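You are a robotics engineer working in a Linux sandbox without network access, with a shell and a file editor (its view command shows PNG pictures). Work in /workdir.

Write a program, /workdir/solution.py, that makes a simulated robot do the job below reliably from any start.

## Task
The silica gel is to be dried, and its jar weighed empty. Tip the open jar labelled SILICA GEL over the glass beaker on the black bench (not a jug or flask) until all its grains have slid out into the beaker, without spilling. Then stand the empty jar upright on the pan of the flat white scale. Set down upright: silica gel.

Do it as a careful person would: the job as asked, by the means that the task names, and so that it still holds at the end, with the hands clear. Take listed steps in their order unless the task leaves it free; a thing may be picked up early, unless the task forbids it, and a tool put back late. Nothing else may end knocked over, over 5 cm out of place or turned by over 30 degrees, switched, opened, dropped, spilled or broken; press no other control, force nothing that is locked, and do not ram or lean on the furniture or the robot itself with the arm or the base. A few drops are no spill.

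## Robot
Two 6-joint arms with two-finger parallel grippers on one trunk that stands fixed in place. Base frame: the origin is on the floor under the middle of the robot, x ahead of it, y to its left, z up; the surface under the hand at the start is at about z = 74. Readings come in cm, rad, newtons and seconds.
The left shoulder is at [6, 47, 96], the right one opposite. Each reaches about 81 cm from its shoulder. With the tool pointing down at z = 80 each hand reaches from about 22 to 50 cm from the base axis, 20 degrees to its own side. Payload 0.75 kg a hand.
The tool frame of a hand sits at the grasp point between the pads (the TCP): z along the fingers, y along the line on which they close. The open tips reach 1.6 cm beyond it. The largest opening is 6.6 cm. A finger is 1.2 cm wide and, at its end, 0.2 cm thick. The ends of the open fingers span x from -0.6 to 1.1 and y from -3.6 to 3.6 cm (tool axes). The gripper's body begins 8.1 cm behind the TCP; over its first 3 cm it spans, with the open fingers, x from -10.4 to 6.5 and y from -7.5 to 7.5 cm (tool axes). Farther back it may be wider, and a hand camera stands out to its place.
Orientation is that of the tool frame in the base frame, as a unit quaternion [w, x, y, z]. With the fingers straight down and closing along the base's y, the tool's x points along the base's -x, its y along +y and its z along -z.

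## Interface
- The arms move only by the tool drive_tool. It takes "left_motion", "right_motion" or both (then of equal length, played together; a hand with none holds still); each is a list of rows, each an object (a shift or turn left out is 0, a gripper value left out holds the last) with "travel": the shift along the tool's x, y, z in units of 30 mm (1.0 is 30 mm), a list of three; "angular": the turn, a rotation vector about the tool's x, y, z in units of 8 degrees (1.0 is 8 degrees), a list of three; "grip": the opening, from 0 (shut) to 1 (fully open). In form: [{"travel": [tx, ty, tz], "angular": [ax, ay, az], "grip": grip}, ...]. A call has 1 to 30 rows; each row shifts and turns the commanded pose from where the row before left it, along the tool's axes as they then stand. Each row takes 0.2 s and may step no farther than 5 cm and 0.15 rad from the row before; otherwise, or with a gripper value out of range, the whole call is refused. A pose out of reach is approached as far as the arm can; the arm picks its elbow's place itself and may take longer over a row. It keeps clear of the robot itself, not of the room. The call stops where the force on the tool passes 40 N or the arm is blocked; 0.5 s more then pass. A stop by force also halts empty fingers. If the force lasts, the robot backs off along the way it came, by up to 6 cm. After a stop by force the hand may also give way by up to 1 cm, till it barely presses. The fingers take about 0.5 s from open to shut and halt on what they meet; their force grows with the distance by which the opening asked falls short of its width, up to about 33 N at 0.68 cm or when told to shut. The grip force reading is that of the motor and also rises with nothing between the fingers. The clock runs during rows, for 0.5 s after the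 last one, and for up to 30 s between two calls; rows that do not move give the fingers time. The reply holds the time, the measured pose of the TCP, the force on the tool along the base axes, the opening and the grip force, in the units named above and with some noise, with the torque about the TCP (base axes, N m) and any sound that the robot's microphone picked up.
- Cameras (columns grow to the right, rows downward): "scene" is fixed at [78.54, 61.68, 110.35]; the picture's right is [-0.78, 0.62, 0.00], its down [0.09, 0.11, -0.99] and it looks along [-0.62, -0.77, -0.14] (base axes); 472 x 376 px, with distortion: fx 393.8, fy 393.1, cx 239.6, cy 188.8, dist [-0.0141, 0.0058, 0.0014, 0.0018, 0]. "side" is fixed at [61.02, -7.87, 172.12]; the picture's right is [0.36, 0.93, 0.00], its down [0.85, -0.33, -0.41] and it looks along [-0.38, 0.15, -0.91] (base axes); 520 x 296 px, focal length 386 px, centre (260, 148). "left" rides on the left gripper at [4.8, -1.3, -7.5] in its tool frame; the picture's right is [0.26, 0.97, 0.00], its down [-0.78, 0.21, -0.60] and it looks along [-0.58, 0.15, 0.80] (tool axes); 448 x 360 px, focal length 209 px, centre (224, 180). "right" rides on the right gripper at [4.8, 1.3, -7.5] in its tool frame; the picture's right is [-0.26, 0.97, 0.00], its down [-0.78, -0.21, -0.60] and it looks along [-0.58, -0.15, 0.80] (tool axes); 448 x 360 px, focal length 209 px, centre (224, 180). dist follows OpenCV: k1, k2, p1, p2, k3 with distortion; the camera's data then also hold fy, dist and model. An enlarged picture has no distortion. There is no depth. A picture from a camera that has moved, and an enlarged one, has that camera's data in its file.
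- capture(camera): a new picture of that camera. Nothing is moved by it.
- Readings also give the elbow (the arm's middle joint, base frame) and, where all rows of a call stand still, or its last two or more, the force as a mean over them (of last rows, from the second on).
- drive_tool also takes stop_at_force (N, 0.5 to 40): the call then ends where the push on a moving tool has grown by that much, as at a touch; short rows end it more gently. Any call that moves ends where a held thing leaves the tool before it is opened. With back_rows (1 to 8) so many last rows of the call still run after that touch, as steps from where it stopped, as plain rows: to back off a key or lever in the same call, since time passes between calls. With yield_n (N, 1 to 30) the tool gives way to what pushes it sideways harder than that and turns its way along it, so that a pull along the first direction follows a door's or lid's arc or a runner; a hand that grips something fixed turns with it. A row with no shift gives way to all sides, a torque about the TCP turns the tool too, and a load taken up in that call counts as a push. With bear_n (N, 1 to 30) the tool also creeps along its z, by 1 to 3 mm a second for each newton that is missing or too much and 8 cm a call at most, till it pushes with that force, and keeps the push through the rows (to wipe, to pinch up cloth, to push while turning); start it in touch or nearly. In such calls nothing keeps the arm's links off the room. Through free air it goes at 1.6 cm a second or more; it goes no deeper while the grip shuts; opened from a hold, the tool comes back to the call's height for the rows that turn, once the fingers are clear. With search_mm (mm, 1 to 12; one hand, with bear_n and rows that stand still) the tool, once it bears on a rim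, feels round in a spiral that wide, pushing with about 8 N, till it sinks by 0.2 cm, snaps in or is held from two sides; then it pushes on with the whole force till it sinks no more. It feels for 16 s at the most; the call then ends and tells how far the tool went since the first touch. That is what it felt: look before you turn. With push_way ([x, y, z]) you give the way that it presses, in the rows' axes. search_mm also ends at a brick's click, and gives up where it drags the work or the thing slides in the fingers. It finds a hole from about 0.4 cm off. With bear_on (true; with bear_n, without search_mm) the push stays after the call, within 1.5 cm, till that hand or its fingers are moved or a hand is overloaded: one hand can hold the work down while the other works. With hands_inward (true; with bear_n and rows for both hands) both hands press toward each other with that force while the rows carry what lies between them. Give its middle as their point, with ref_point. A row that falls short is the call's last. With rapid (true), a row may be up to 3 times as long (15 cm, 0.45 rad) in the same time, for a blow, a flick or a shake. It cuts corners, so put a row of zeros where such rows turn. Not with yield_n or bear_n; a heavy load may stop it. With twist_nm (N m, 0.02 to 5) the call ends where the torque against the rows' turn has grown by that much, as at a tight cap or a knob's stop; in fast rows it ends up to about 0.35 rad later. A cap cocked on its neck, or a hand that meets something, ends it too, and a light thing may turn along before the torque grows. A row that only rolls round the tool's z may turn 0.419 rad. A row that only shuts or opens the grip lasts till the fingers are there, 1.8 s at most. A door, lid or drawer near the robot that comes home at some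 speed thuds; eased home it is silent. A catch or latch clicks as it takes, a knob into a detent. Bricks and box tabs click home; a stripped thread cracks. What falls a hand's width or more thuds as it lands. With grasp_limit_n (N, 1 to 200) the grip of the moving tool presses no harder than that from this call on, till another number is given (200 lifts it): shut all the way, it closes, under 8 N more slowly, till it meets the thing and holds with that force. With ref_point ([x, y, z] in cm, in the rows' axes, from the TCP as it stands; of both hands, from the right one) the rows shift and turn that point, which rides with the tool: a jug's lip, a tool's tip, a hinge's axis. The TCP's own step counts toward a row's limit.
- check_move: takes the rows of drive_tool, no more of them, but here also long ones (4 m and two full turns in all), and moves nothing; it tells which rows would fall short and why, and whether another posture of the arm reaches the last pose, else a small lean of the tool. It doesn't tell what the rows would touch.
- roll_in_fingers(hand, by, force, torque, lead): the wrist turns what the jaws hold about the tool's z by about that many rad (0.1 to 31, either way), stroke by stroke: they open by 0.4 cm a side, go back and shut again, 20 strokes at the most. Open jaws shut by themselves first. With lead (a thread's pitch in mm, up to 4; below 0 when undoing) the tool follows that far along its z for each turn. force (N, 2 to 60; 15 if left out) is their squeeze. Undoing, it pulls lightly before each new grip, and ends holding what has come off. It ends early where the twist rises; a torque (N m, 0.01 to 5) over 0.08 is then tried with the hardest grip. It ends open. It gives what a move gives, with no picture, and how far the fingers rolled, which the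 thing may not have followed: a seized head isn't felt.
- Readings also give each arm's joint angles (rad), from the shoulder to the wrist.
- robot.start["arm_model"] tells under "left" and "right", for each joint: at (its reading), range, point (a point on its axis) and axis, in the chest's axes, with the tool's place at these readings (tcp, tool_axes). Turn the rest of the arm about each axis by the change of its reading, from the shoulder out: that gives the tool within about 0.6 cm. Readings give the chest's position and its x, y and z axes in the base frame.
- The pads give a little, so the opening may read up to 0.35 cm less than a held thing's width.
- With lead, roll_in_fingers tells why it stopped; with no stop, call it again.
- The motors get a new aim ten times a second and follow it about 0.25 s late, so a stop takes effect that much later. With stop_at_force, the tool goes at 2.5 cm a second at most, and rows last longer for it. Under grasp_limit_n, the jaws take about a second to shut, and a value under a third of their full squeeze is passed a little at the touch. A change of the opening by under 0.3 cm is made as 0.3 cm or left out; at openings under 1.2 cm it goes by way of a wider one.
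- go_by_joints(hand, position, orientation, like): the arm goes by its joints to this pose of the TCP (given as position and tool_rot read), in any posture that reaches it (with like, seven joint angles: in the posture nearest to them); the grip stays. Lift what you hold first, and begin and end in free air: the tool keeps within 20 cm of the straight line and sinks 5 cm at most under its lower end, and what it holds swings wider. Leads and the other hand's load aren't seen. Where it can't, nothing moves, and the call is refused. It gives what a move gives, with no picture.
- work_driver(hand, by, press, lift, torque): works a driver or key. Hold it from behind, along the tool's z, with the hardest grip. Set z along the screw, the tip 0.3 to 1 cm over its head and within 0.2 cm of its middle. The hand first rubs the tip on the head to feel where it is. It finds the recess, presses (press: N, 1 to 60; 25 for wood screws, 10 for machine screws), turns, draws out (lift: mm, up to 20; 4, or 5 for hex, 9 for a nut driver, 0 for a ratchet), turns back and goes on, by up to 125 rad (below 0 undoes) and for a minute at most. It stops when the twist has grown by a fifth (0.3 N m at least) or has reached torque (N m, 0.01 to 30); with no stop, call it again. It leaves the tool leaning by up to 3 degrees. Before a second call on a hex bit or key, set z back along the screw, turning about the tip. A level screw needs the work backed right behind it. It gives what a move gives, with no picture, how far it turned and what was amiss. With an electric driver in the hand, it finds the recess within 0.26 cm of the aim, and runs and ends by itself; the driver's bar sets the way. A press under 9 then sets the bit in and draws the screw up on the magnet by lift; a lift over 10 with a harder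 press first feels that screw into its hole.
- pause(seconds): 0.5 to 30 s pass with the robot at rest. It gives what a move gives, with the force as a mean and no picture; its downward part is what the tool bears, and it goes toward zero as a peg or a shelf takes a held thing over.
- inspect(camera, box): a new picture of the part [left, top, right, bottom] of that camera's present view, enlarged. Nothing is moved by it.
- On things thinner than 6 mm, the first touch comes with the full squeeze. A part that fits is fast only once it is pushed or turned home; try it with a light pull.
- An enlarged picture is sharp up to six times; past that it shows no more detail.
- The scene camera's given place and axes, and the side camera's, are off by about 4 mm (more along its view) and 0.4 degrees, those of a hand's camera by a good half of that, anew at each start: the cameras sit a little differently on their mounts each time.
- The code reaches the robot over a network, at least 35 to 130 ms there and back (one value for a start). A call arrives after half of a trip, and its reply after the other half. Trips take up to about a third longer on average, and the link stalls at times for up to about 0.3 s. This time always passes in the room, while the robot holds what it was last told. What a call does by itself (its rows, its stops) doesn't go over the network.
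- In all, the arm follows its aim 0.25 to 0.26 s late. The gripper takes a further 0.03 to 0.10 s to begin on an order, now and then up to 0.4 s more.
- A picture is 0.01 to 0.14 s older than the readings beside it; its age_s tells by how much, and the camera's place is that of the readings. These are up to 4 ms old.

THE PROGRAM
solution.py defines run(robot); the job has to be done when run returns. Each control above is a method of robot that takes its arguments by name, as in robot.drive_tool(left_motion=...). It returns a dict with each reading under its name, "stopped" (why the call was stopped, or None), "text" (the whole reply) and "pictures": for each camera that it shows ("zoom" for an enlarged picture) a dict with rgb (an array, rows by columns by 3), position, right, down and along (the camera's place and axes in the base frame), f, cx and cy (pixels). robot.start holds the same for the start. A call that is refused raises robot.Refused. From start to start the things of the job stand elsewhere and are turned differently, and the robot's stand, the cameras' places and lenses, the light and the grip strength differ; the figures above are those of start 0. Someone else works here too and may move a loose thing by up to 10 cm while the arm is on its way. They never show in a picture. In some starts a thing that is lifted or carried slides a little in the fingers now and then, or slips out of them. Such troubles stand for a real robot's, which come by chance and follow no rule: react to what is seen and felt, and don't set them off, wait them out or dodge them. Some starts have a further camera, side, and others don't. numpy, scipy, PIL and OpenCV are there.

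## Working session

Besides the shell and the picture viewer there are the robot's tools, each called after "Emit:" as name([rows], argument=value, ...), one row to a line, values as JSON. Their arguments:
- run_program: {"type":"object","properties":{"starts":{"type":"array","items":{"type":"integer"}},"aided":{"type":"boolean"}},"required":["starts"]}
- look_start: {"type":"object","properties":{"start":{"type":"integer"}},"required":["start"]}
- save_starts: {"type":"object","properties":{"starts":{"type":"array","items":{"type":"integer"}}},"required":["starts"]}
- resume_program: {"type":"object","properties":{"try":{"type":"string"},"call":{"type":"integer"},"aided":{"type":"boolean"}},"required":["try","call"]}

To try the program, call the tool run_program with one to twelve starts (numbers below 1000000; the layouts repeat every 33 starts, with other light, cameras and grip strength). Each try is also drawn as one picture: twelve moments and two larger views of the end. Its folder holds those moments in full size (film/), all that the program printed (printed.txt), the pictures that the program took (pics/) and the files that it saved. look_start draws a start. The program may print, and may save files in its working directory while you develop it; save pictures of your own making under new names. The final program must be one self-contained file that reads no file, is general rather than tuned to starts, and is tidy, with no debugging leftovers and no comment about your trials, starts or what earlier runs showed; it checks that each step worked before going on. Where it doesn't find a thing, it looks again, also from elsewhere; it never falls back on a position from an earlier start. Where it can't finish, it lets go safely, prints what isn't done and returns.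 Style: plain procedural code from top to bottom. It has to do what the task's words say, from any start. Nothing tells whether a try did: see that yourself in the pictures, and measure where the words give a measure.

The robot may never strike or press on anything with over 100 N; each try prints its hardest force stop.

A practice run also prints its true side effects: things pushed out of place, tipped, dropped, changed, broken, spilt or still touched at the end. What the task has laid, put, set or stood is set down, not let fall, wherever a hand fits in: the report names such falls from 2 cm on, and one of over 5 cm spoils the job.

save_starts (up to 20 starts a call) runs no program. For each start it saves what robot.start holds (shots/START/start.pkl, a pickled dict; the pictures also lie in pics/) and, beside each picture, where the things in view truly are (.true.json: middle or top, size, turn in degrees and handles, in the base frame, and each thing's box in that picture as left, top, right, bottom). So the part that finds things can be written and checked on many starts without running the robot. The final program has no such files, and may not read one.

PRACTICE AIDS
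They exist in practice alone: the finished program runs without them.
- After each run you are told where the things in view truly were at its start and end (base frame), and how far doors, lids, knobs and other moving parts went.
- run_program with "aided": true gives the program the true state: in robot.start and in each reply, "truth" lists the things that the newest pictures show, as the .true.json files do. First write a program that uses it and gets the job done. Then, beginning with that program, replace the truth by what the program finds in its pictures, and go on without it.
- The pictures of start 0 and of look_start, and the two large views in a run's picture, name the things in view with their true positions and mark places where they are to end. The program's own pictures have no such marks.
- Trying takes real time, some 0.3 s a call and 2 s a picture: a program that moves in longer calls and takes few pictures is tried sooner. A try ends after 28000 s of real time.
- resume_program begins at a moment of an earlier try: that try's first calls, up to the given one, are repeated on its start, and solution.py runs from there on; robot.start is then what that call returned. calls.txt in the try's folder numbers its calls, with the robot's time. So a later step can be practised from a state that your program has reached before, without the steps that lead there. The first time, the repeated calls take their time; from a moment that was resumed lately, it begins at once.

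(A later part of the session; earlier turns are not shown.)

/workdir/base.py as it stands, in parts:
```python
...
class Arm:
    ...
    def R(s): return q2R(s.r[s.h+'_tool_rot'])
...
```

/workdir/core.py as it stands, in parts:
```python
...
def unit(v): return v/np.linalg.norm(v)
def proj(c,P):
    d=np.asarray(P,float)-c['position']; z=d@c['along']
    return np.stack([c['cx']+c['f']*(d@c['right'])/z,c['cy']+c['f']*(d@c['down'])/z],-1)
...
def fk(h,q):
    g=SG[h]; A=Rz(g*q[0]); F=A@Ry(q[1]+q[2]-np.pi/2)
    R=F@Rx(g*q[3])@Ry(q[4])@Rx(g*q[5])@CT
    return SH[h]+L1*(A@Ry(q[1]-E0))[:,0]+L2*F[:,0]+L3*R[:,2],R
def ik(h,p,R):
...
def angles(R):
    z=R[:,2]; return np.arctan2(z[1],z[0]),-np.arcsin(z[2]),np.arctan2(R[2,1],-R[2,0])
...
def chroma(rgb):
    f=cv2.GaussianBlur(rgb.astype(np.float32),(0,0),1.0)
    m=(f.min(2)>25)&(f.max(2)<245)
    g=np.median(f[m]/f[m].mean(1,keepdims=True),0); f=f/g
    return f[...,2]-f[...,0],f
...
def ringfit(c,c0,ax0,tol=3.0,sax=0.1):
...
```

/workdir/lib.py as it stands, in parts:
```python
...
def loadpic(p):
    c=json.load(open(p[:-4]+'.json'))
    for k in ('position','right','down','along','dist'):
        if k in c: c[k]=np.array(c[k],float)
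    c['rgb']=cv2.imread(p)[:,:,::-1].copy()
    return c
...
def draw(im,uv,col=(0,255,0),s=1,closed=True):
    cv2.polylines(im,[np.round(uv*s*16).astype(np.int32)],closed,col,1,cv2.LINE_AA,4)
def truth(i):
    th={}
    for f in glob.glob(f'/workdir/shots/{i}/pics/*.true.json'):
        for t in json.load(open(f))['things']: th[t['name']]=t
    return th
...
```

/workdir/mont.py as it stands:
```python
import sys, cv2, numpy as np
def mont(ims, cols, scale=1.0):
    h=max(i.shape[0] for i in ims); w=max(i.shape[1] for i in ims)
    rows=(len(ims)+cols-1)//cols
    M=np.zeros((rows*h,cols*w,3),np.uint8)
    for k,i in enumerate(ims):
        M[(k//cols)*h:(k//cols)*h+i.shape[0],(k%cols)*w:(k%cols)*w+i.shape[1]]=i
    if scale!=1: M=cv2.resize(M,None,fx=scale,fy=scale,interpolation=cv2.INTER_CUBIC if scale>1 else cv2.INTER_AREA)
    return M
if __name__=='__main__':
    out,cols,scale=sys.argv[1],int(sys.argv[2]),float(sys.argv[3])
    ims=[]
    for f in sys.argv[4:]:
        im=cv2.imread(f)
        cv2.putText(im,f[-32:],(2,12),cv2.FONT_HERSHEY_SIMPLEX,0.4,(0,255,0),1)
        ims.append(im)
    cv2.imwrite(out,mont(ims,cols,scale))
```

View /workdir/v/a.png

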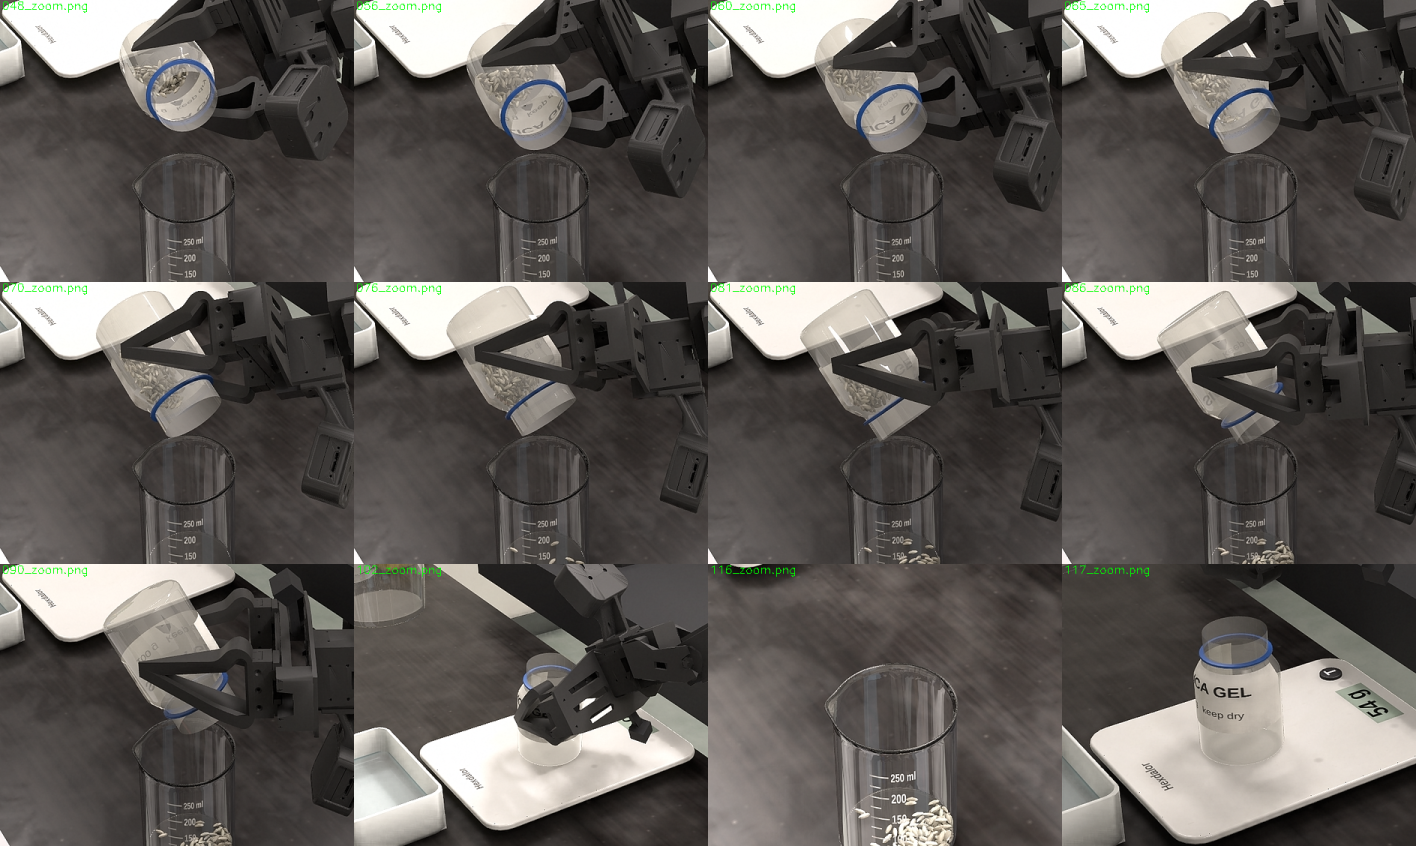

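View /workdir/v/b.png

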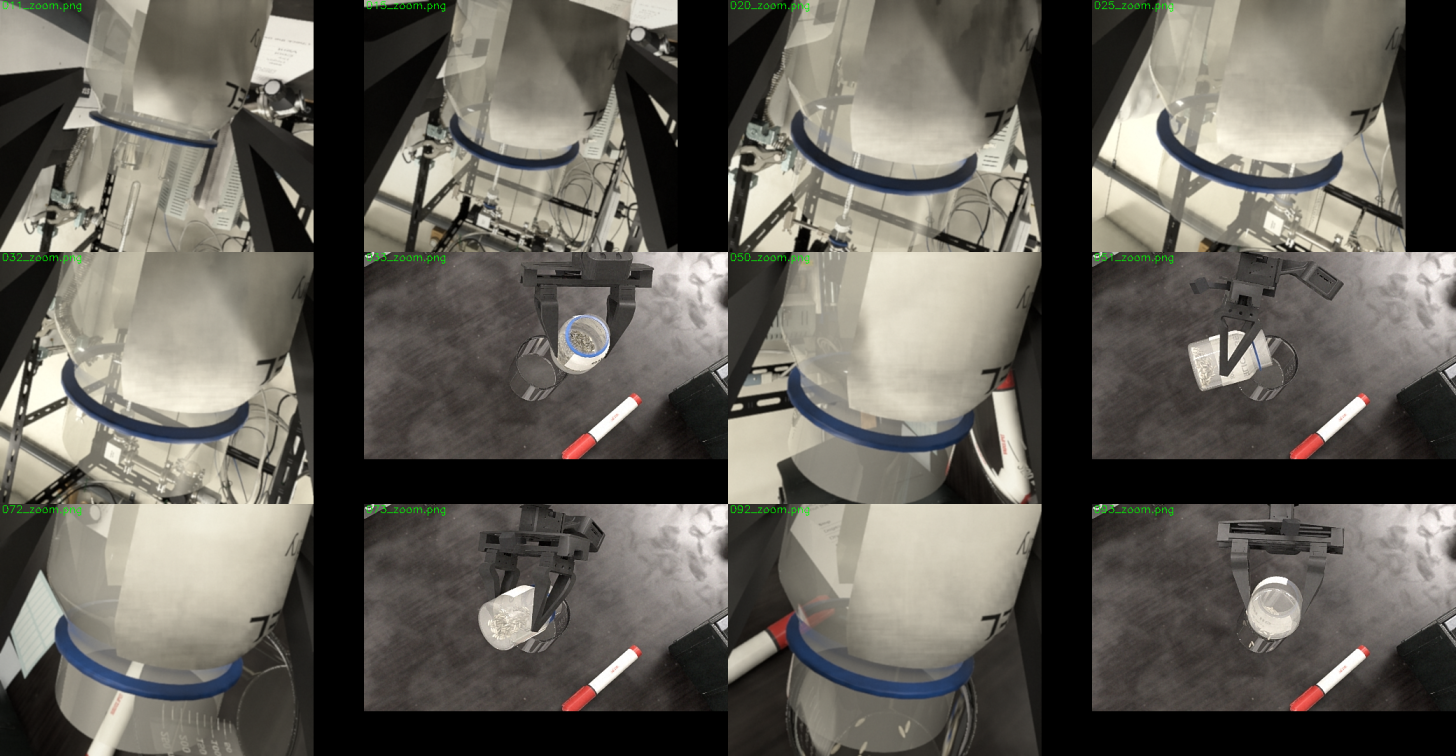

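```bash
cd /workdir && ls runs/009_start33/pics/*left.png | tr '\n' ' '; cat > t.py <<'E'
from core import *
import lib,glob
from mont import mont
CAM=np.array([4.8,-1.3,-7.5]); CR=np.array([[0.26,0.97,0],[-0.78,0.21,-0.6],[-0.58,0.15,0.8]])
u,_,v=np.linalg.svd(CR); CR=u@v
ims=[]
for f in sorted(glob.glob('runs/009_start33/pics/*left.png'))[5:]:
    c=lib.loadpic(f); R=np.array([c['right'],c['down'],c['along']]).T@CR; p=c['position']-R@CAM
    r=ringfit(c,p+R@[-3.4,0,-1.55],R@unit(np.array([-.86,0,-.5])),1.5)
    print(f[-12:],p,np.degrees(angles(R)),R.T@(r[0]-p),R.T@r[1],'%.2f'%r[2])
    ims.append(c['rgb'][:,:,::-1])
ims=[ims[1],ims[3],ims[4],ims[5],ims[-1],cv2.imread('runs/009_start33/pics/101_zoom.png')]
cv2.imwrite('v/a.png',mont(ims,3))
E
python3 t.py; cat fitcal.py
```

```text
runs/009_start33/pics/000_left.png runs/009_start33/pics/004_left.png runs/009_start33/pics/007_left.png runs/009_start33/pics/010_left.png runs/009_start33/pics/014_left.png runs/009_start33/pics/019_left.png runs/009_start33/pics/024_left.png runs/009_start33/pics/031_left.png runs/009_start33/pics/049_left.png runs/009_start33/pics/071_left.png runs/009_start33/pics/091_left.png runs/009_start33/pics/101_left.png 019_left.png [50.11  5.75 77.13] [-20.36  32.55  -1.42] [-3.58 -0.1  -1.64] [-0.82 -0.03 -0.57] 0.85
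024_left.png [50.11  5.3  91.7 ] [-35.65  31.    -2.15] [-3.61 -0.1  -1.62] [-0.82 -0.04 -0.57] 0.86
031_left.png [47.73 23.34 88.36] [-29.61  33.39  -0.23] [-3.48 -0.13 -1.7 ] [-0.82 -0.04 -0.57] 0.86
049_left.png [44.57 14.22 87.11] [-40.57  26.55 -89.26] [-3.58 -0.1  -1.54] [-0.83 -0.04 -0.55] 0.79
071_left.png [46.51 15.72 88.24] [ -37.66   18.83 -129.37] [-3.38 -0.07 -1.61] [-0.84 -0.01 -0.54] 0.81
091_left.png [47.69 18.78 89.49] [ -34.24    7.2  -166.92] [-3.65 -0.03 -1.52] [-0.82 -0.03 -0.57] 0.80
101_left.png [ 34.71 -15.32  80.19] [-65.16  32.85   0.08] [-1.66  0.13 -1.98] [-0.81  0.05 -0.59] 0.76
exec(open('base.py').read()); exec(open('kin.py').read())
O=pickle.load(open('cal.pkl','rb'))
def grav(q):
    e1=E0-q[1]; f=q[1]+q[2]-np.pi/2; p,R=fk('left',q); A=Rz(-q[0]); F=A@Ry(f); h=A.T@R[:,2]*12
    t5=np.cross(R[:,2]*12,-UP)@(F@Rx(-q[3]))[:,1]*0.7; t4=np.cross(R[:,2]*12,-UP)@F[:,0]*0.7
    t3=0.7*(30*np.cos(f)+h[0])+0.8*15*np.cos(f); t2=t3+2.0*30*np.cos(e1)
    return np.array([0,t2,t3,-t4,t5,0])/10
for s in (0,33,66):
    D=[o for o in O if o['s']==s]
    def res(x):
        r=[]
        for o in D:
            p,R=fk('left',o['q']+x[:6]+x[12:18]*grav(o['q'])); p=p+R@x[9:12]; R=R@rv(x[6:9])
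            r.append(np.r_[(p-o['pt'])/0.2,np.degrees(lg(R@o['Rt'].T))/0.3])
        return np.r_[np.ravel(r),x[:6]/0.1,x[6:9]/0.05,x[9:12]/0.5,x[12:]/0.05]
    r=least_squares(res,np.zeros(18),loss='cauchy')
    print(s,'dq',np.degrees(r.x[:6]),'mount',np.degrees(r.x[6:9]),r.x[9:12],'flex',np.degrees(r.x[12:]))
    e=r.fun[:6*len(D)].reshape(-1,6)*[.2,.2,.2,.3,.3,.3]
    print(' median',np.median(abs(e),0))
    if s==0:
        for k,(o,x) in enumerate(zip(D,e)):
            if abs(x[:3]).max()>0.4: print('  ',k,o['q'],x)[ WARN:0@1.642] global loadsave.cpp:275 findDecoder imread_('runs/009_start33/pics/101_zoom.png'): can't open/read file: check file path/integrity
Traceback (most recent call last):
  File "/workdir/t.py", line 13, in <module>
    cv2.imwrite('v/a.png',mont(ims,3))
                          ~~~~^^^^^^^
  File "/workdir/mont.py", line 3, in mont
    h=max(i.shape[0] for i in ims); w=max(i.shape[1] for i in ims)
  File "/workdir/mont.py", line 3, in <genexpr>
    h=max(i.shape[0] for i in ims); w=max(i.shape[1] for i in ims)
          ^^^^^^^
AttributeError: 'NoneType' object has no attribute 'shape'
```

View /workdir/v/a.png

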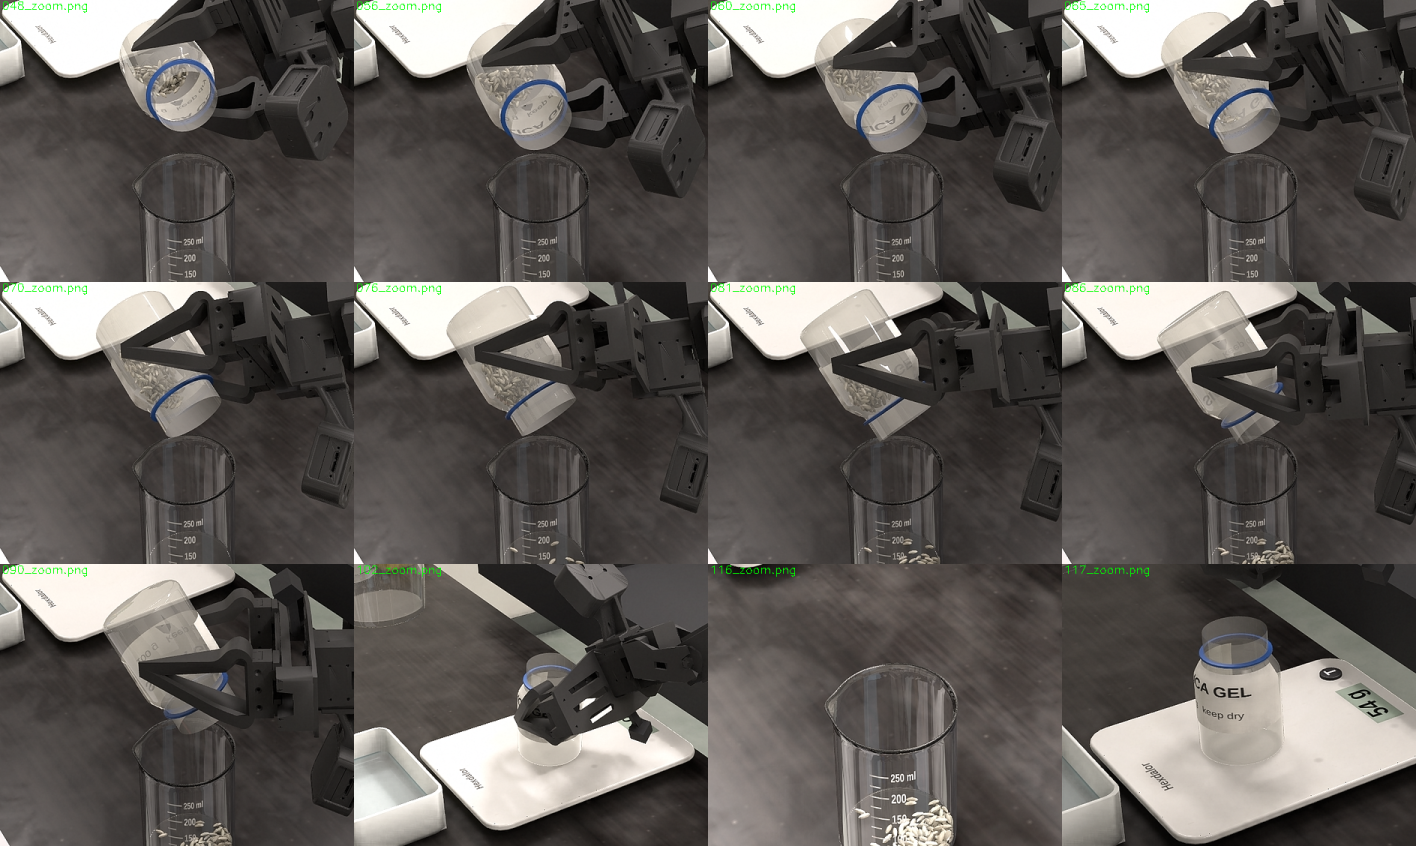

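```bash
cd /workdir && P=runs/009_start33/pics; python3 mont.py v/a.png 3 0.9 $P/031_left.png $P/049_left.png $P/071_left.png $P/091_left.png $P/101_left.png $P/102_zoom.png && sed -n 76,90p runs/009_start33/calls.txt | tr '\n' ';'
```

```text
76 71.5 s drive_tool;77 73.2 s pause;78 73.3 s inspect;79 73.4 s capture;80 73.5 s inspect;81 74.0 s inspect;82 80.9 s drive_tool;83 84.9 s drive_tool;84 91.0 s drive_tool;85 93.2 s drive_tool;86 94.0 s drive_tool;87 94.1 s capture;88 94.3 s inspect;89 95.7 s drive_tool;90 97.0 s drive_tool;
```

View /workdir/v/a.png

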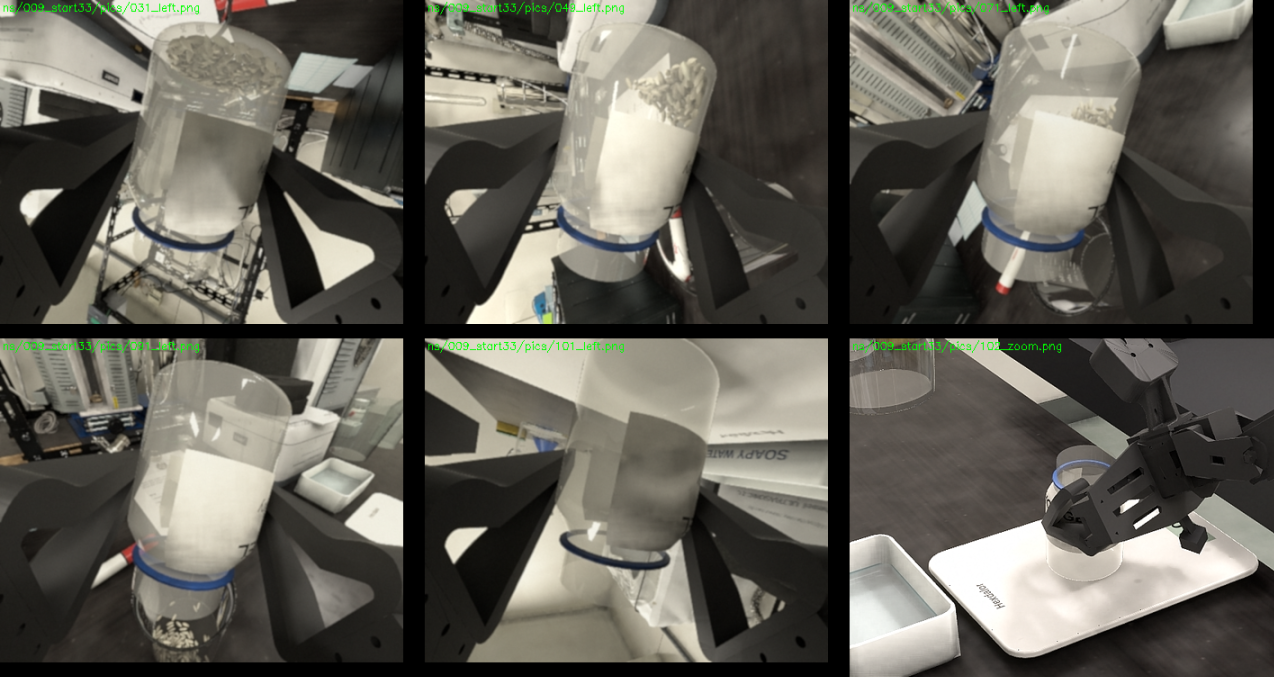

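```bash
cd /workdir && cat > t.py <<'E'
from core import *
import lib,glob
from mont import mont
d=np.radians; dq=d([2,-1.3,1.9,-2.3,-5,1.8])
CAM=np.array([4.8,-1.3,-7.5]); CR=np.array([[0.26,0.97,0],[-0.78,0.21,-0.6],[-0.58,0.15,0.8]])
u,_,v=np.linalg.svd(CR); CR=u@v
ims=[]
for fl,fz,ax,off in (('049','051',0,[-.7,.25,-.1]),('031','033',1,[-.8,.55,-.2])):
    c=lib.loadpic(f'runs/009_start33/pics/{fl}_left.png'); R=np.array([c['right'],c['down'],c['along']]).T@CR; p=c['position']-R@CAM
    p,R=fk('left',ik('left',p,R)+dq); p=p+off
    z=lib.loadpic(f'runs/009_start33/pics/{fz}_zoom.png'); s=3; im=cv2.resize(z['rgb'][:,:,::-1],None,fx=s,fy=s,interpolation=cv2.INTER_CUBIC); im=np.clip(im*1.8,0,255).astype(np.uint8)
    e=np.eye(3)[ax]
    for a in range(-12,9,2):
        lib.draw(im,proj(z,[p+R@(e*a+[0,0,k]) for k in (2,-16)]),(0,255,0) if a else (0,0,255),s,False)
    for k in range(2,-17,-2):
        lib.draw(im,proj(z,[p+R@(e*a+[0,0,k]) for a in (-12,8)]),(0,255,0) if k else (0,0,255),s,False)
    ims.append(im[:620,330:1230])
cv2.imwrite('v/a.png',mont(ims,2,0.85))
E
python3 t.py
```

```text
(no output)
```

View /workdir/v/a.png

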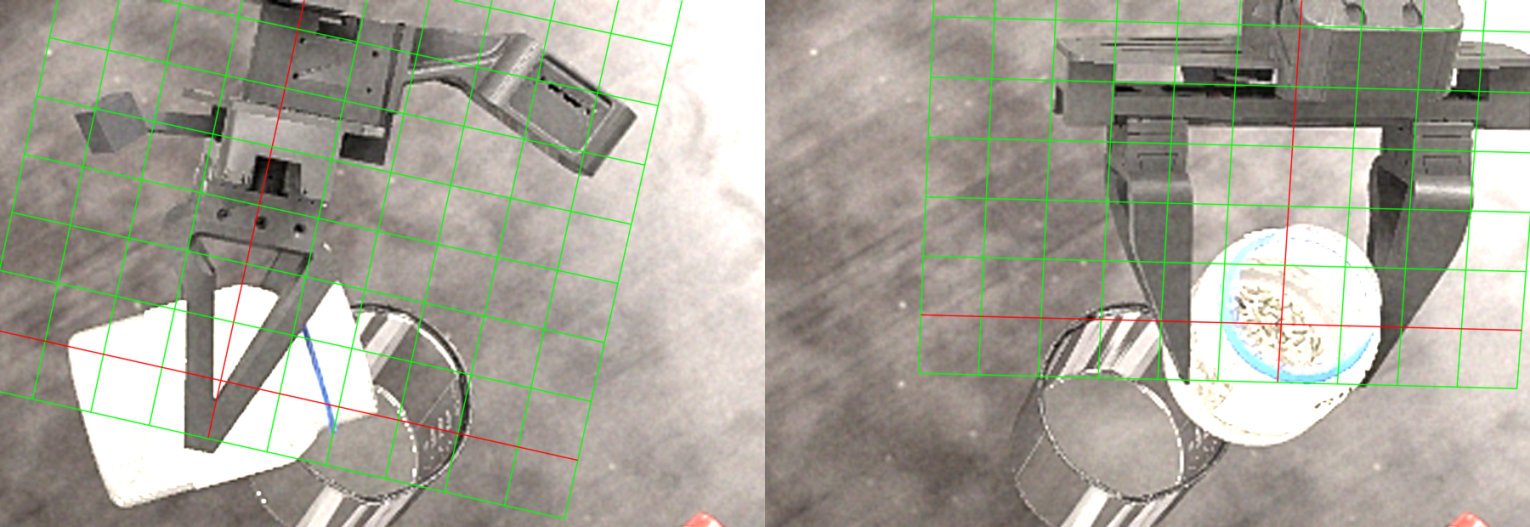

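```bash
cd /workdir && python3 - <<'E'
from core import *
import lib
from mont import mont
ims=[];ims2=[]
for f in ('005','011','020','072'):
    c=lib.loadpic(f'runs/009_start33/pics/{f}_zoom.png'); b,g=chroma(c['rgb']); r=b/(g[...,0]+g[...,2]+12)
    ims.append(c['rgb'][120:330,:,::-1]); ims2.append(cv2.cvtColor(np.clip(r*500,0,255).astype(np.uint8),cv2.COLOR_GRAY2BGR)[120:330])
cv2.imwrite('v/a.png',mont([ims[0],ims[1],ims2[0],ims2[1],ims[2],ims[3],ims2[2],ims2[3]],2,1.2))
E
```

```text
(no output)
```

View /workdir/v/a.png

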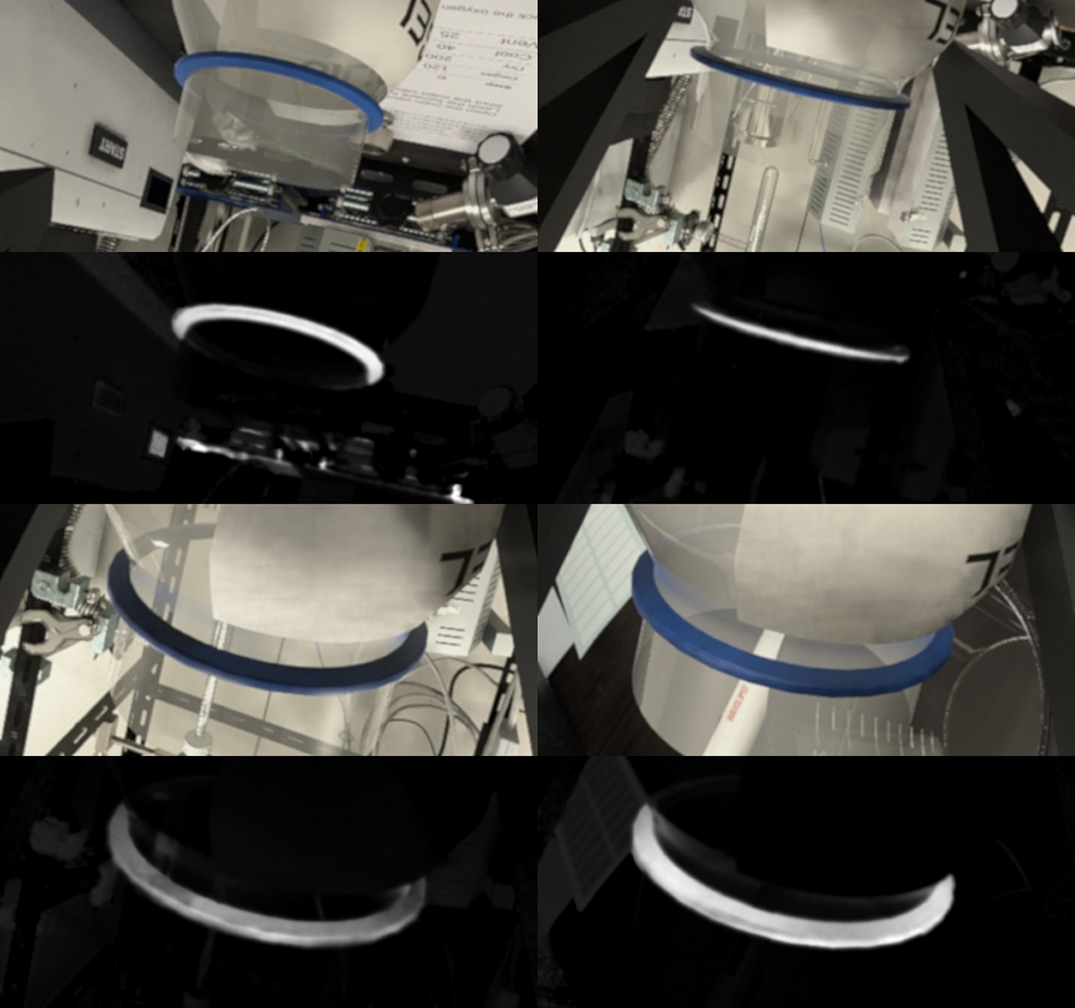

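```bash
mkdir -p /workdir/src && cd /workdir && cat > src/a_head.py <<'E'
"""Pour the silica gel from its jar into the beaker, then stand the jar on the scale.

Lengths are in cm and angles in rad, in the base frame unless a name says otherwise.
"""
import cv2
import numpy as np
from scipy.ndimage import distance_transform_edt, map_coordinates
from scipy.optimize import least_squares
from scipy.spatial.transform import Rotation
from scipy.special import ndtr

rad = np.radians
UP = np.array([0.0, 0.0, 1.0])
ZERO = np.zeros(3)

# The things. The jar is known by the blue ring on its neck, the beaker by its rim.
BENCH = 74.0
JAR_RADIUS, JAR_HEIGHT, MOUTH_RADIUS = 3.0, 9.3, 2.25
RING_RADIUS, RING_HEIGHT = 2.38, 7.7
RIM_RADIUS, RIM_HEIGHT = 3.45, 9.5
SCALE_LENGTH, SCALE_WIDTH, SCALE_HEIGHT, PAN_SHIFT = 22.0, 17.0, 1.8, 1.8
CLUTTER_HEIGHT = 4.5
GRIP_HEIGHT = 4.4

# The robot.
HANDS = ("left", "right")
SIDE = {"left": -1, "right": 1}
SHOULDER = {"left": np.array([6.0, 47.0, 96.0]), "right": np.array([6.0, -47.0, 96.0])}
UPPER_ARM, FOREARM, HAND_LENGTH, ELBOW_KINK = np.hypot(30, 6), 30.0, 19.97, np.arctan2(30, 6)
TOOL_IN_WRIST = np.array([[0.0, 0, 1], [0, 1, 0], [-1, 0, 0]])
JOINT_LOW = np.array([-3.0, -1.75, 0.45, -2.95, -1.75, -3.02])
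JOINT_HIGH = np.array([3.0, 1.19, 3.0, 2.95, 2.1, 3.02])
JOINT_SAG = rad([0, 1.15, 0.27, 0, 0.25, 0])
JOINT_FRICTION = rad([0.25, 0.9, 0.5, 0, 0.45, 0.5])
PLATFORM_EDGE, PLATFORM_TOP = 18.0, 83.3
# Boxes round the fingers, rail, cameras and wrist: x from, x to, half width, z from, z to (tool axes).
HAND_BOXES = [(-0.8, 1.2, 4.0, -1.5, 1.7), (-2.2, 2.2, 6.0, -8.0, -4.0), (-3.3, 2.4, 7.5, -11.2, -8.0),
              (3.5, 6.6, 2.6, -9.5, -8.0), (-11.0, -3.0, 2.5, -14.0, -8.1), (-3.5, 3.0, 3.2, -24.0, -11.0)]
HAND_POINTS = np.array([(x, y, z) for x0, x1, w, z0, z1 in HAND_BOXES for x in np.linspace(x0, x1, 3)
                        for y in np.linspace(-w, w, 5) for z in np.linspace(z0, z1, 2 + int((z1 - z0) / 4))])


# ---------------------------------------------------------------- geometry

def unit(v):
    return v / np.linalg.norm(v)


def about(axis, angle):
    """Rotation matrix about the x, y or z axis (0, 1 or 2)."""
    i, j = (axis + 1) % 3, (axis + 2) % 3
    turn = np.eye(3)
    turn[i, i] = turn[j, j] = np.cos(angle)
    turn[j, i] = np.sin(angle)
    turn[i, j] = -np.sin(angle)
    return turn


def turned(vector):
    return Rotation.from_rotvec(vector).as_matrix()


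def circle(middle, radius, axis=UP, count=72):
    first = unit(np.cross(axis, [0.3, 0.5, 0.81]))
    angles = np.linspace(0, 2 * np.pi, count, endpoint=False)
    return middle + radius * (np.outer(np.cos(angles), first) + np.outer(np.sin(angles), np.cross(axis, first)))


def above(place, height):
    return np.array([place[0], place[1], BENCH + height])


def forward(hand, joints):
    """Place and axes of the tool at these six joint angles."""
    side = SIDE[hand]
    base = about(2, side * joints[0])
    fore = base @ about(1, joints[1] + joints[2] - np.pi / 2)
    axes = fore @ about(0, side * joints[3]) @ about(1, joints[4]) @ about(0, side * joints[5]) @ TOOL_IN_WRIST
    elbow = SHOULDER[hand] + UPPER_ARM * (base @ about(1, joints[1] - ELBOW_KINK))[:, 0]
    return elbow + FOREARM * fore[:, 0] + HAND_LENGTH * axes[:, 2], axes


def inverse(hand, place, axes, twisted):
    """Joint angles for a tool pose, or None. Unless twisted, the forearm turns less than a quarter turn."""
    wrist = place - HAND_LENGTH * axes[:, 2] - SHOULDER[hand]
    out, far = np.hypot(wrist[0], wrist[1]), np.linalg.norm(wrist)
    if not 5 < far < UPPER_ARM + FOREARM:
        return None
    heading = np.arctan2(wrist[1], wrist[0])
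    rise = np.arctan2(wrist[2], out) + np.arccos((UPPER_ARM ** 2 + far ** 2 - FOREARM ** 2) / (2 * UPPER_ARM * far))
    slope = -np.arctan2(wrist[2] - UPPER_ARM * np.sin(rise), out - UPPER_ARM * np.cos(rise))
    rest = (about(2, heading) @ about(1, slope)).T @ axes @ TOOL_IN_WRIST.T
    twist = np.arctan2(-rest[1, 0], rest[2, 0]) if twisted else 0.0
    rest = about(0, -twist) @ rest
    bend = np.arctan2(-rest[2, 0], rest[0, 0])
    rest = about(1, -bend) @ rest
    side, lift = SIDE[hand], ELBOW_KINK - rise
    return np.array([side * heading, lift, slope + np.pi / 2 - lift, side * twist, bend,
                     side * np.arctan2(rest[2, 1], rest[1, 1])])


def heading_to(hand, place):
    return np.arctan2(place[1] - SHOULDER[hand][1], place[0] - SHOULDER[hand][0])


def tool_axes(yaw, pitch, roll):
    """At pitch 0 the fingers lie level; at roll 0 they close level, with the hand's camera below them."""
    return about(2, yaw) @ about(1, pitch) @ about(0, roll) @ TOOL_IN_WRIST


def posture(arm, target, pitch, roll=0.0, swerve=0.0, point=ZERO):
    """Joint readings that bring a point of the tool to the target, or None if it is out of reach.

    The fingers point away from the shoulder, turned from that by swerve about the vertical.
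    """
    hand, place = arm["hand"], target
    for _ in range(5):
        axes = tool_axes(heading_to(hand, place) + swerve, pitch, roll)
        place = target - axes @ point
    joints = inverse(hand, place, axes, swerve != 0)
    if joints is None:
        return None
    joints = joints - arm["offset"]
    return joints if np.all((joints > JOINT_LOW) & (joints < JOINT_HIGH)) else None


def pose(arm, joints=None):
    """True pose of the tool, as far as the joints' offsets are known."""
    return forward(arm["hand"], (arm["joints"] if joints is None else joints) + arm["offset"])
E
cat > t.py <<'E'
exec(open('src/a_head.py').read())
import lib
np.set_printoptions(precision=1,suppress=True,linewidth=200)
def box(P,c,half,top): 
    d=np.maximum(abs(P[:,:2]-c)-half,0); return np.hypot(np.linalg.norm(d,axis=1),np.maximum(P[:,2]-top,0))
def clear(P,bk,pan):
    b=np.hypot(np.maximum(np.linalg.norm(P[:,:2]-bk,axis=1)-3.9,0),np.maximum(P[:,2]-83.5,0)).min()
    o=min((P[:,2]-74).min(),box(P,pan-[1.8,0],[11,8.5],75.8).min(),box(P,pan+[15.5,-3],[4.4,7],78.2).min(),box(P,pan+[35,-2.4],[13,10],88).min(),box(P,[0,0],[18,80],83.3).min())
    return min(b-0.5,o)
def plan(jar,bk,pan,verbose=False):
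    out={}
    for h in HANDS:
        arm=dict(hand=h,offset=np.zeros(6)); best=(-9,)
        pour=posture(arm,above(bk,16)+3*unit(above(bk,22)-SHOULDER[h]),rad(25)) is not None
        for p in (26,32,45):
            place=posture(arm,above(pan,6.2)+2*unit(SHOULDER[h]-above(pan,22)),rad(p)) is not None
            for sw in (0,-15,15,-25,25,-35,35,-45,45,-55,55,-65,65,-80,80):
                yaw=heading_to(h,jar)+rad(sw); u=np.array([np.cos(yaw),np.sin(yaw),0]); c=9
                for back,up in ((0,0),(0.8,3),(2,5.5),(4,8)):
                    q=posture(arm,above(jar,GRIP_HEIGHT+up)-u*back,rad(p),0,rad(sw))
                    if q is None: c=-9; break
                    t,R=pose(arm,q); c=min(c,clear(t+HAND_POINTS@R.T,bk,pan))
                s=min(c,1.8)-abs(sw)*0.002-(p-26)*0.02-(0 if pour and p<40 else 0.8)-(0 if place else 0.3)
                if s>best[0]: best=(round(s,2),p,sw,round(c,1),int(pour),int(place))
        out[h]=best
    return out
L=[]
for i in range(33):
    t=lib.truth(i); jar=np.array(t['silica gel jar']['centre'][:2]); bk=np.array(t['lab beaker']['centre'][:2]); pan=np.array(t['bench scale pan']['top'][:2]); L.append((jar,bk,pan))
    o=plan(jar,bk,pan); print(i,jar,bk,pan,[tuple(map(float,v[1:])) for v in o.values()])
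E
python3 t.py | sed 's/\.0//g'
```

```text
0 [48.4  5. ] [44.8 18.5] [ 32.3 -17. ] [(26, 45, 2, 1, 1), (26, 0, 2, 0, 1)]
1 [43.   4.1] [45.7 13.7] [ 32.3 -17. ] [(26, 80, 1.7, 1, 1), (26, 0, 2, 1, 1)]
2 [45.1 -1.2] [44.6 10.1] [ 32.3 -17. ] [(26, 55, 1.7, 1, 1), (26, -35, 2, 1, 1)]
3 [53.6 -0.5] [50.6 24.2] [ 37.3 -17. ] [(26, 0, 2, 1, 1), (26, -25, 1.9, 0, 1)]
4 [48.9  3.1] [43.9 17.9] [ 32.3 -17. ] [(26, 45, 2, 1, 1), (26, 0, 2, 0, 1)]
5 [43.   6.4] [44.7 17.9] [ 32.3 -17. ] [(26, 45, 2, 1, 1), (26, 0, 2, 0, 1)]
6 [50.9 11.2] [49.3 29.8] [ 37.3 -12. ] [(26, 0, 1.8, 1, 1), (26, 0, 2, 0, 1)]
7 [52.2 -8.3] [48.9 28.4] [ 37.3 -17. ] [(26, -25, 1.9, 1, 1), (45, 25, 1.2, 0, 1)]
8 [43.2 -8.2] [45.7  2.5] [ 32.3 -22. ] [(26, 45, 1.4, 1, 1), (26, -45, 2, 1, 1)]
9 [47.4 -1.5] [44.2 19.7] [ 32.3 -17. ] [(26, 0, 2, 1, 1), (26, -35, 2, 0, 1)]
10 [53.6 -9.2] [50.6  5.1] [ 37.3 -22. ] [(26, 0, -0.5, 1, 1), (26, -45, 2, 1, 1)]
11 [51.2 -7.3] [51.6 26.6] [ 37.3 -17. ] [(26, 0, 1.7, 1, 1), (26, -65, 1.3, 0, 1)]
12 [45.4  5.4] [43.4 23. ] [ 32.3 -17. ] [(26, 15, 2, 1, 1), (26, 0, 2, 0, 1)]
13 [50.2  4.3] [45.2 16.3] [ 32.3 -12. ] [(26, 55, 2, 1, 1), (26, -35, 2, 1, 1)]
14 [ 48.2 -11.8] [43.1 23.9] [ 32.3 -22. ] [(26, 0, 2, 1, 1), (26, -55, 1.8, 0, 1)]
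15 [48.  10.3] [43.9 27.4] [ 32.3 -12. ] [(26, 25, 2, 1, 1), (26, 0, 2, 0, 1)]
16 [50.1  2.5] [51.  13.1] [ 32.3 -12. ] [(26, 55, 1.7, 1, 1), (26, -45, 1.7, 0, 1)]
17 [46.2  1.3] [44.6 17.4] [ 32.3 -17. ] [(26, 25, 2, 1, 1), (26, -25, 2, 0, 1)]
18 [44.1  3.2] [46.5 24.7] [ 32.3 -12. ] [(26, 0, 2, 1, 1), (26, -45, 2, 0, 1)]
19 [50.8 12.5] [44.  28.5] [ 32.3 -12. ] [(26, 25, 2, 1, 1), ()]
20 [46.7 -7. ] [44.5 23.7] [ 32.3 -17. ] [(26, 0, 2, 1, 1), (26, -65, 1.6, 0, 1)]
21 [48.7 -4.8] [44.3 29.3] [ 32.3 -17. ] [(26, 0, 2, 1, 1), (26, -55, 2, 0, 1)]
22 [47.4  0.8] [43.8 18.5] [ 32.3 -17. ] [(26, 25, 2, 1, 1), (26, -25, 2, 0, 1)]
23 [46.7  6.6] [44.7 17.5] [ 32.3 -17. ] [(26, 65, 2, 1, 1), (26, 0, 2, 0, 1)]
24 [49.8  4.2] [43.1 17.4] [ 32.3 -17. ] [(26, 55, 2, 1, 1), (26, 0, 2, 1, 1)]
25 [43.   5.3] [43.1 16.8] [ 32.3 -17. ] [(26, 55, 2, 1, 1), (26, 0, 2, 1, 1)]
26 [52.7  6.9] [49.2 29.7] [ 37.3 -12. ] [(26, 0, 2, 1, 1), (26, -15, 2, 0, 1)]
27 [44.2 -2.6] [45.   8.4] [ 32.3 -17. ] [(26, 55, 1.9, 1, 1), (26, -45, 2, 1, 1)]
28 [49.2 -9.1] [43.7  2.2] [ 32.3 -22. ] [(26, 0, -0.5, 1, 1), (32, -15, 1.2, 1, 1)]
29 [48.9 10.3] [52.6 32.9] [ 37.3 -12. ] [(26, 0, 2, 1, 1), (26, 0, 2, 0, 1)]
30 [44.7  0.4] [45.3 19.8] [ 32.3 -17. ] [(26, 15, 2, 1, 1), (26, -25, 1.8, 0, 1)]
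31 [44.2 -0.2] [46.8  8.8] [ 32.3 -17. ] [(26, 45, 0.8, 1, 1), (32, 0, 1.2, 1, 1)]
32 [43.6 11.3] [44.3 33.9] [ 32.3 -12. ] [(26, 0, 2, 1, 1), (26, 0, 2, 0, 1)]
```

```bash
cd /workdir && cat > src/b_motion.py <<'E'


# ---------------------------------------------------------------- moving

def read(world, reply):
    for hand, arm in world["arms"].items():
        arm["joints"] = np.delete(reply[hand + "_joint angles"], 2)
        arm["gap"] = reply[hand + "_finger_gap"]
    note('  t', reply['time_s'], reply['stopped'] or '', [l for l in reply['text'].split('\n') if not l.startswith(('left', 'right', 'chest', 'time'))], quiet=True, reply=reply)


def aim_for(arm, joints, before):
    """What to command so that the soft joints come to rest at these readings."""
    arm["way"] = np.where(abs(joints - before) > 0.0012, np.sign(joints - before), arm["way"])
    return joints + np.where(arm["way"] > 0, arm["lag"][0], arm["lag"][1])


def learn_lag(arm, before):
    lag = arm["aim"] - arm["joints"]
    for j in (0, 1, 2, 4, 5):
        if (arm["joints"][j] - before[j]) * arm["way"][j] > 0.004 and abs(lag[j]) < 0.05:
            arm["lag"][int(arm["way"][j] < 0), j] = lag[j]


def glide(world, arm, path, step=1.5, turn=0.08, learn=True):
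    """Drive through a list of joint postures in short rows. Tells whether the arm got through."""
    hand, rows = arm["hand"], []
    before = last = arm["joints"]
    for joints in path:
        aim, last = aim_for(arm, joints, last), joints
        (place, axes), (end, end_axes) = forward(hand, arm["aim"]), forward(hand, aim)
        angle = Rotation.from_matrix(axes.T @ end_axes).magnitude()
        count = 1 + int(max(np.linalg.norm(end - place) / step, angle / turn, abs(aim - arm["aim"]).max() / 0.14))
        for k in range(1, count + 1):
            end, end_axes = forward(hand, arm["aim"] + (aim - arm["aim"]) * k / count)
            rows.append({"travel": (axes.T @ (end - place) / 3).tolist(),
                         "angular": (Rotation.from_matrix(axes.T @ end_axes).as_rotvec() / rad(8)).tolist()})
            place, axes = end, end_axes
        arm["aim"] = aim
    for first in range(0, len(rows), 30):
        reply = world["robot"].drive_tool(**{hand + "_motion": rows[first:first + 30]})
        read(world, reply)
        if reply["stopped"]:
            arm["aim"] = arm["joints"]
            return False
    if learn:
        learn_lag(arm, before)
    return True


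def settle(world, arm, joints, step=1.0):
    """Glide to a posture and make up once for what is missing. Gives the distance that remains."""
    for _ in range(2):
        through = glide(world, arm, [joints], step)
        miss = np.linalg.norm(pose(arm)[0] - pose(arm, joints)[0])
        if miss < 0.15 or miss > 1.2 or not through:
            break
    return miss


def swing(world, arm, joints):
    """Go to a posture by the joints, through free air."""
    before = arm["joints"]
    aim = aim_for(arm, joints, before)
    place, axes = forward(arm["hand"], aim)
    try:
        reply = world["robot"].go_by_joints(hand=arm["hand"], position=place.tolist(), like=np.insert(aim, 2, 0).tolist(),
                                            orientation=np.roll(Rotation.from_matrix(axes).as_quat(), 1).tolist())
    except world["robot"].Refused as why:
        note('refused', why)
        return glide(world, arm, [joints], 2.5, 0.12)
    read(world, reply)
    arm["aim"] = arm["joints"] if reply["stopped"] else aim
    learn_lag(arm, before)
    return not reply["stopped"]


def set_grip(world, arm, opening):
    read(world, world["robot"].drive_tool(**{arm["hand"] + "_motion": [{"grip": opening}]}))


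def park(world, arm):
    """Put a hand out of the way, where its camera overlooks the bench."""
    side = SIDE[arm["hand"]]
    swing(world, arm, posture(arm, np.array([33.0, -34.0 * side, BENCH + 36]), rad(68), 0, side * rad(40)))
E
cat > src/c_camera.py <<'E'


# ---------------------------------------------------------------- cameras

def camera_axes(picture):
    return np.array([picture["right"], picture["down"], picture["along"]], float).T


def placed(world, shot):
    """The shot with its camera where it truly is, as far as the errors of mount and joints are known."""
    name = shot["camera"]
    error = world["mount error"][name]
    place, axes = shot["read place"] + shot["read axes"] @ error[:3], shot["read axes"] @ turned(error[3:])
    if name in HANDS:
        (read_place, read_axes), (true_place, true_axes) = forward(name, shot["joints"]), pose(world["arms"][name], shot["joints"])
        turn = true_axes @ read_axes.T
        place, axes = true_place + turn @ (place - read_place), turn @ axes
    return dict(shot, place=place, axes=axes)


def as_shot(world, name, picture):
    shot = {key: picture[key] for key in ("rgb", "f", "cx", "cy")}
    shot.update({"camera": name, "read place": np.array(picture["position"], float), "read axes": camera_axes(picture),
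                 "joints": world["arms"][name]["joints"] if name in HANDS else None})
    return placed(world, shot)


def project(shot, points):
    local = (points - shot["place"]) @ shot["axes"]
    return local[..., :2] / np.maximum(local[..., 2:], 0.5) * shot["f"] + [shot["cx"], shot["cy"]]


def depth(shot, point):
    return (point - shot["place"]) @ shot["axes"][:, 2]


def whole_view(world, name):
    """The camera's present view, without taking a picture."""
    first = world["first shots"][name]
    if name not in HANDS:
        return placed(world, first)
    joints = world["arms"][name]["joints"]
    (first_place, first_axes), (place, axes) = forward(name, first["joints"]), forward(name, joints)
    turn = axes @ first_axes.T
    return placed(world, {**first, "joints": joints, "read axes": turn @ first["read axes"],
                          "read place": place + turn @ (first["read place"] - first_place)})


def look(world, name, middle, radius, axis=UP):
    """An enlarged picture of a disc in the room, or None if this camera doesn't have it in view."""
    view = whole_view(world, name)
    if depth(view, middle) < 3:
        return None
    size = np.array(view["rgb"].shape[1::-1])
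    pixels = project(view, np.vstack([circle(middle + k * axis, radius, axis, 24) for k in (-1.5, 1.5)]))
    low, high = np.clip(pixels.min(0), 0, size), np.clip(pixels.max(0), 0, size)
    if (high - low).min() < 3.5 * view["f"] / depth(view, middle) or (high - low).min() < 12:
        return None
    box = [int(v) for v in (*low, *high)]
    return as_shot(world, name, world["robot"].inspect(camera=name, box=box)["pictures"]["zoom"])


def make_world(robot):
    world = {"robot": robot, "arms": {hand: {"hand": hand} for hand in HANDS}, "first shots": {}, "mount error": {},
             "sightings": [], "spots": [], "spot of": {}}
    read(world, robot.start)
    for arm in world["arms"].values():
        arm.update(aim=arm["joints"], offset=np.zeros(6), way=np.ones(6),
                   lag=np.array([JOINT_FRICTION - JOINT_SAG, -JOINT_FRICTION - JOINT_SAG]))
    for name, picture in robot.start["pictures"].items():
        world["mount error"][name] = np.zeros(6)
        world["first shots"][name] = as_shot(world, name, picture)
    return world
E
cat > src/dev_note.py <<'E'


import pickle, time
np.set_printoptions(precision=2, suppress=True, linewidth=220)
DEV = {'log': None, 'truth': {}, 'shots': [], 't': 0}
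def note(*a, quiet=False, reply=None):
    if reply is not None:
        DEV['t'] = reply['time_s']; DEV['reply'] = reply
        for t in reply.get('truth') or []: DEV['truth'][t['name']] = t
        if not a[2] and not a[3]: return
    if DEV['log'] is None: DEV['log'] = open('log.txt', 'w')
    print('%5.1f' % DEV['t'], *[round(float(x), 2) if isinstance(x, (float, np.floating)) else x for x in a], file=DEV['log'], flush=True)
def keep(shot, tag, **k):
    if shot is None: return
    s = dict(shot, tag=tag, t=DEV['t'], truth=dict(DEV['truth']), **k); s['rgb'] = cv2.imencode('.png', s['rgb'])[1]
    with open('shots.pkl', 'ab') as f: pickle.dump(s, f)
E
cat > src/x_collect.py <<'E'


def run(robot):
    world = make_world(robot); T = DEV['truth']
    print(list(world['first shots']), [n for n in ('silica gel jar','lab beaker','bench scale pan') if n not in T])
    jar = np.array(T['silica gel jar']['centre']); bk = np.array(T['lab beaker']['centre'])
    for name in world['first shots']:
        for y in (-10, 11, 32): keep(look(world, name, np.array([48., y, 82.5]), 18), 'tile')
        keep(look(world, name, np.array([33., -17, 75.8]), 24), 'scale')
        if name not in HANDS:
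            keep(look(world, name, above(bk, 9.5), 6), 'rim'); keep(look(world, name, above(jar, 7.7), 5), 'ring')
    park(world, world['arms']['right']); arm = world['arms']['left']
    keep(look(world, 'right', above(bk, 9.5), 12), 'rim park'); keep(look(world, 'right', above(jar, 7.7), 12), 'ring park')
    for name in world['first shots']:
        if name not in HANDS: keep(look(world, name, np.array([33., -17, 75.8]), 24), 'scale')
    u = unit((bk - SHOULDER['left']) * [1, 1, 0])
    swing(world, arm, posture(arm, above(bk, 25) - 7 * u, rad(22), rad(-160))); note('q', arm['joints'])
    keep(look(world, 'left', above(bk, 9.5), 9), 'rim near'); keep(look(world, 'left', above(jar, 7.7), 8), 'ring near')
    u = unit((jar - SHOULDER['left']) * [1, 1, 0])
    swing(world, arm, posture(arm, above(jar, 20) - 8 * u, rad(55))); note('q', arm['joints'])
    keep(look(world, 'left', above(bk, 9.5), 9), 'rim near'); keep(look(world, 'left', above(jar, 7.7), 7), 'ring near')
    keep(as_shot(world, 'left', robot.capture(camera='left')['pictures']['left']), 'whole')
    for name in world['first shots']:
        if name != 'left': keep(look(world, name, above(bk, 9.5), 14), 'rim arm')
    note('end', T['silica gel jar'], T['lab beaker'])
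    swing(world, arm, np.array([1.047, 0.246, 1.178, 0.0, 2.05, 1.047]))
    swing(world, world['arms']['right'], np.array([1.047, 0.246, 1.178, 0.0, 2.05, 1.047]))
E
cat src/a_head.py src/dev_note.py src/b_motion.py src/c_camera.py src/x_collect.py > solution.py; python3 -c "
exec(open('solution.py').read())
for h in HANDS:
    a=dict(hand=h,offset=np.zeros(6)); s=SIDE[h]; print(posture(a,np.array([33.0,-34.0*s,110]),rad(68),0,s*rad(40)))
"
```

```text
[ 0.25 -0.37  1.86 -2.84 -1.41  2.24]
[ 0.25 -0.37  1.86 -2.84 -1.41  2.24]
```

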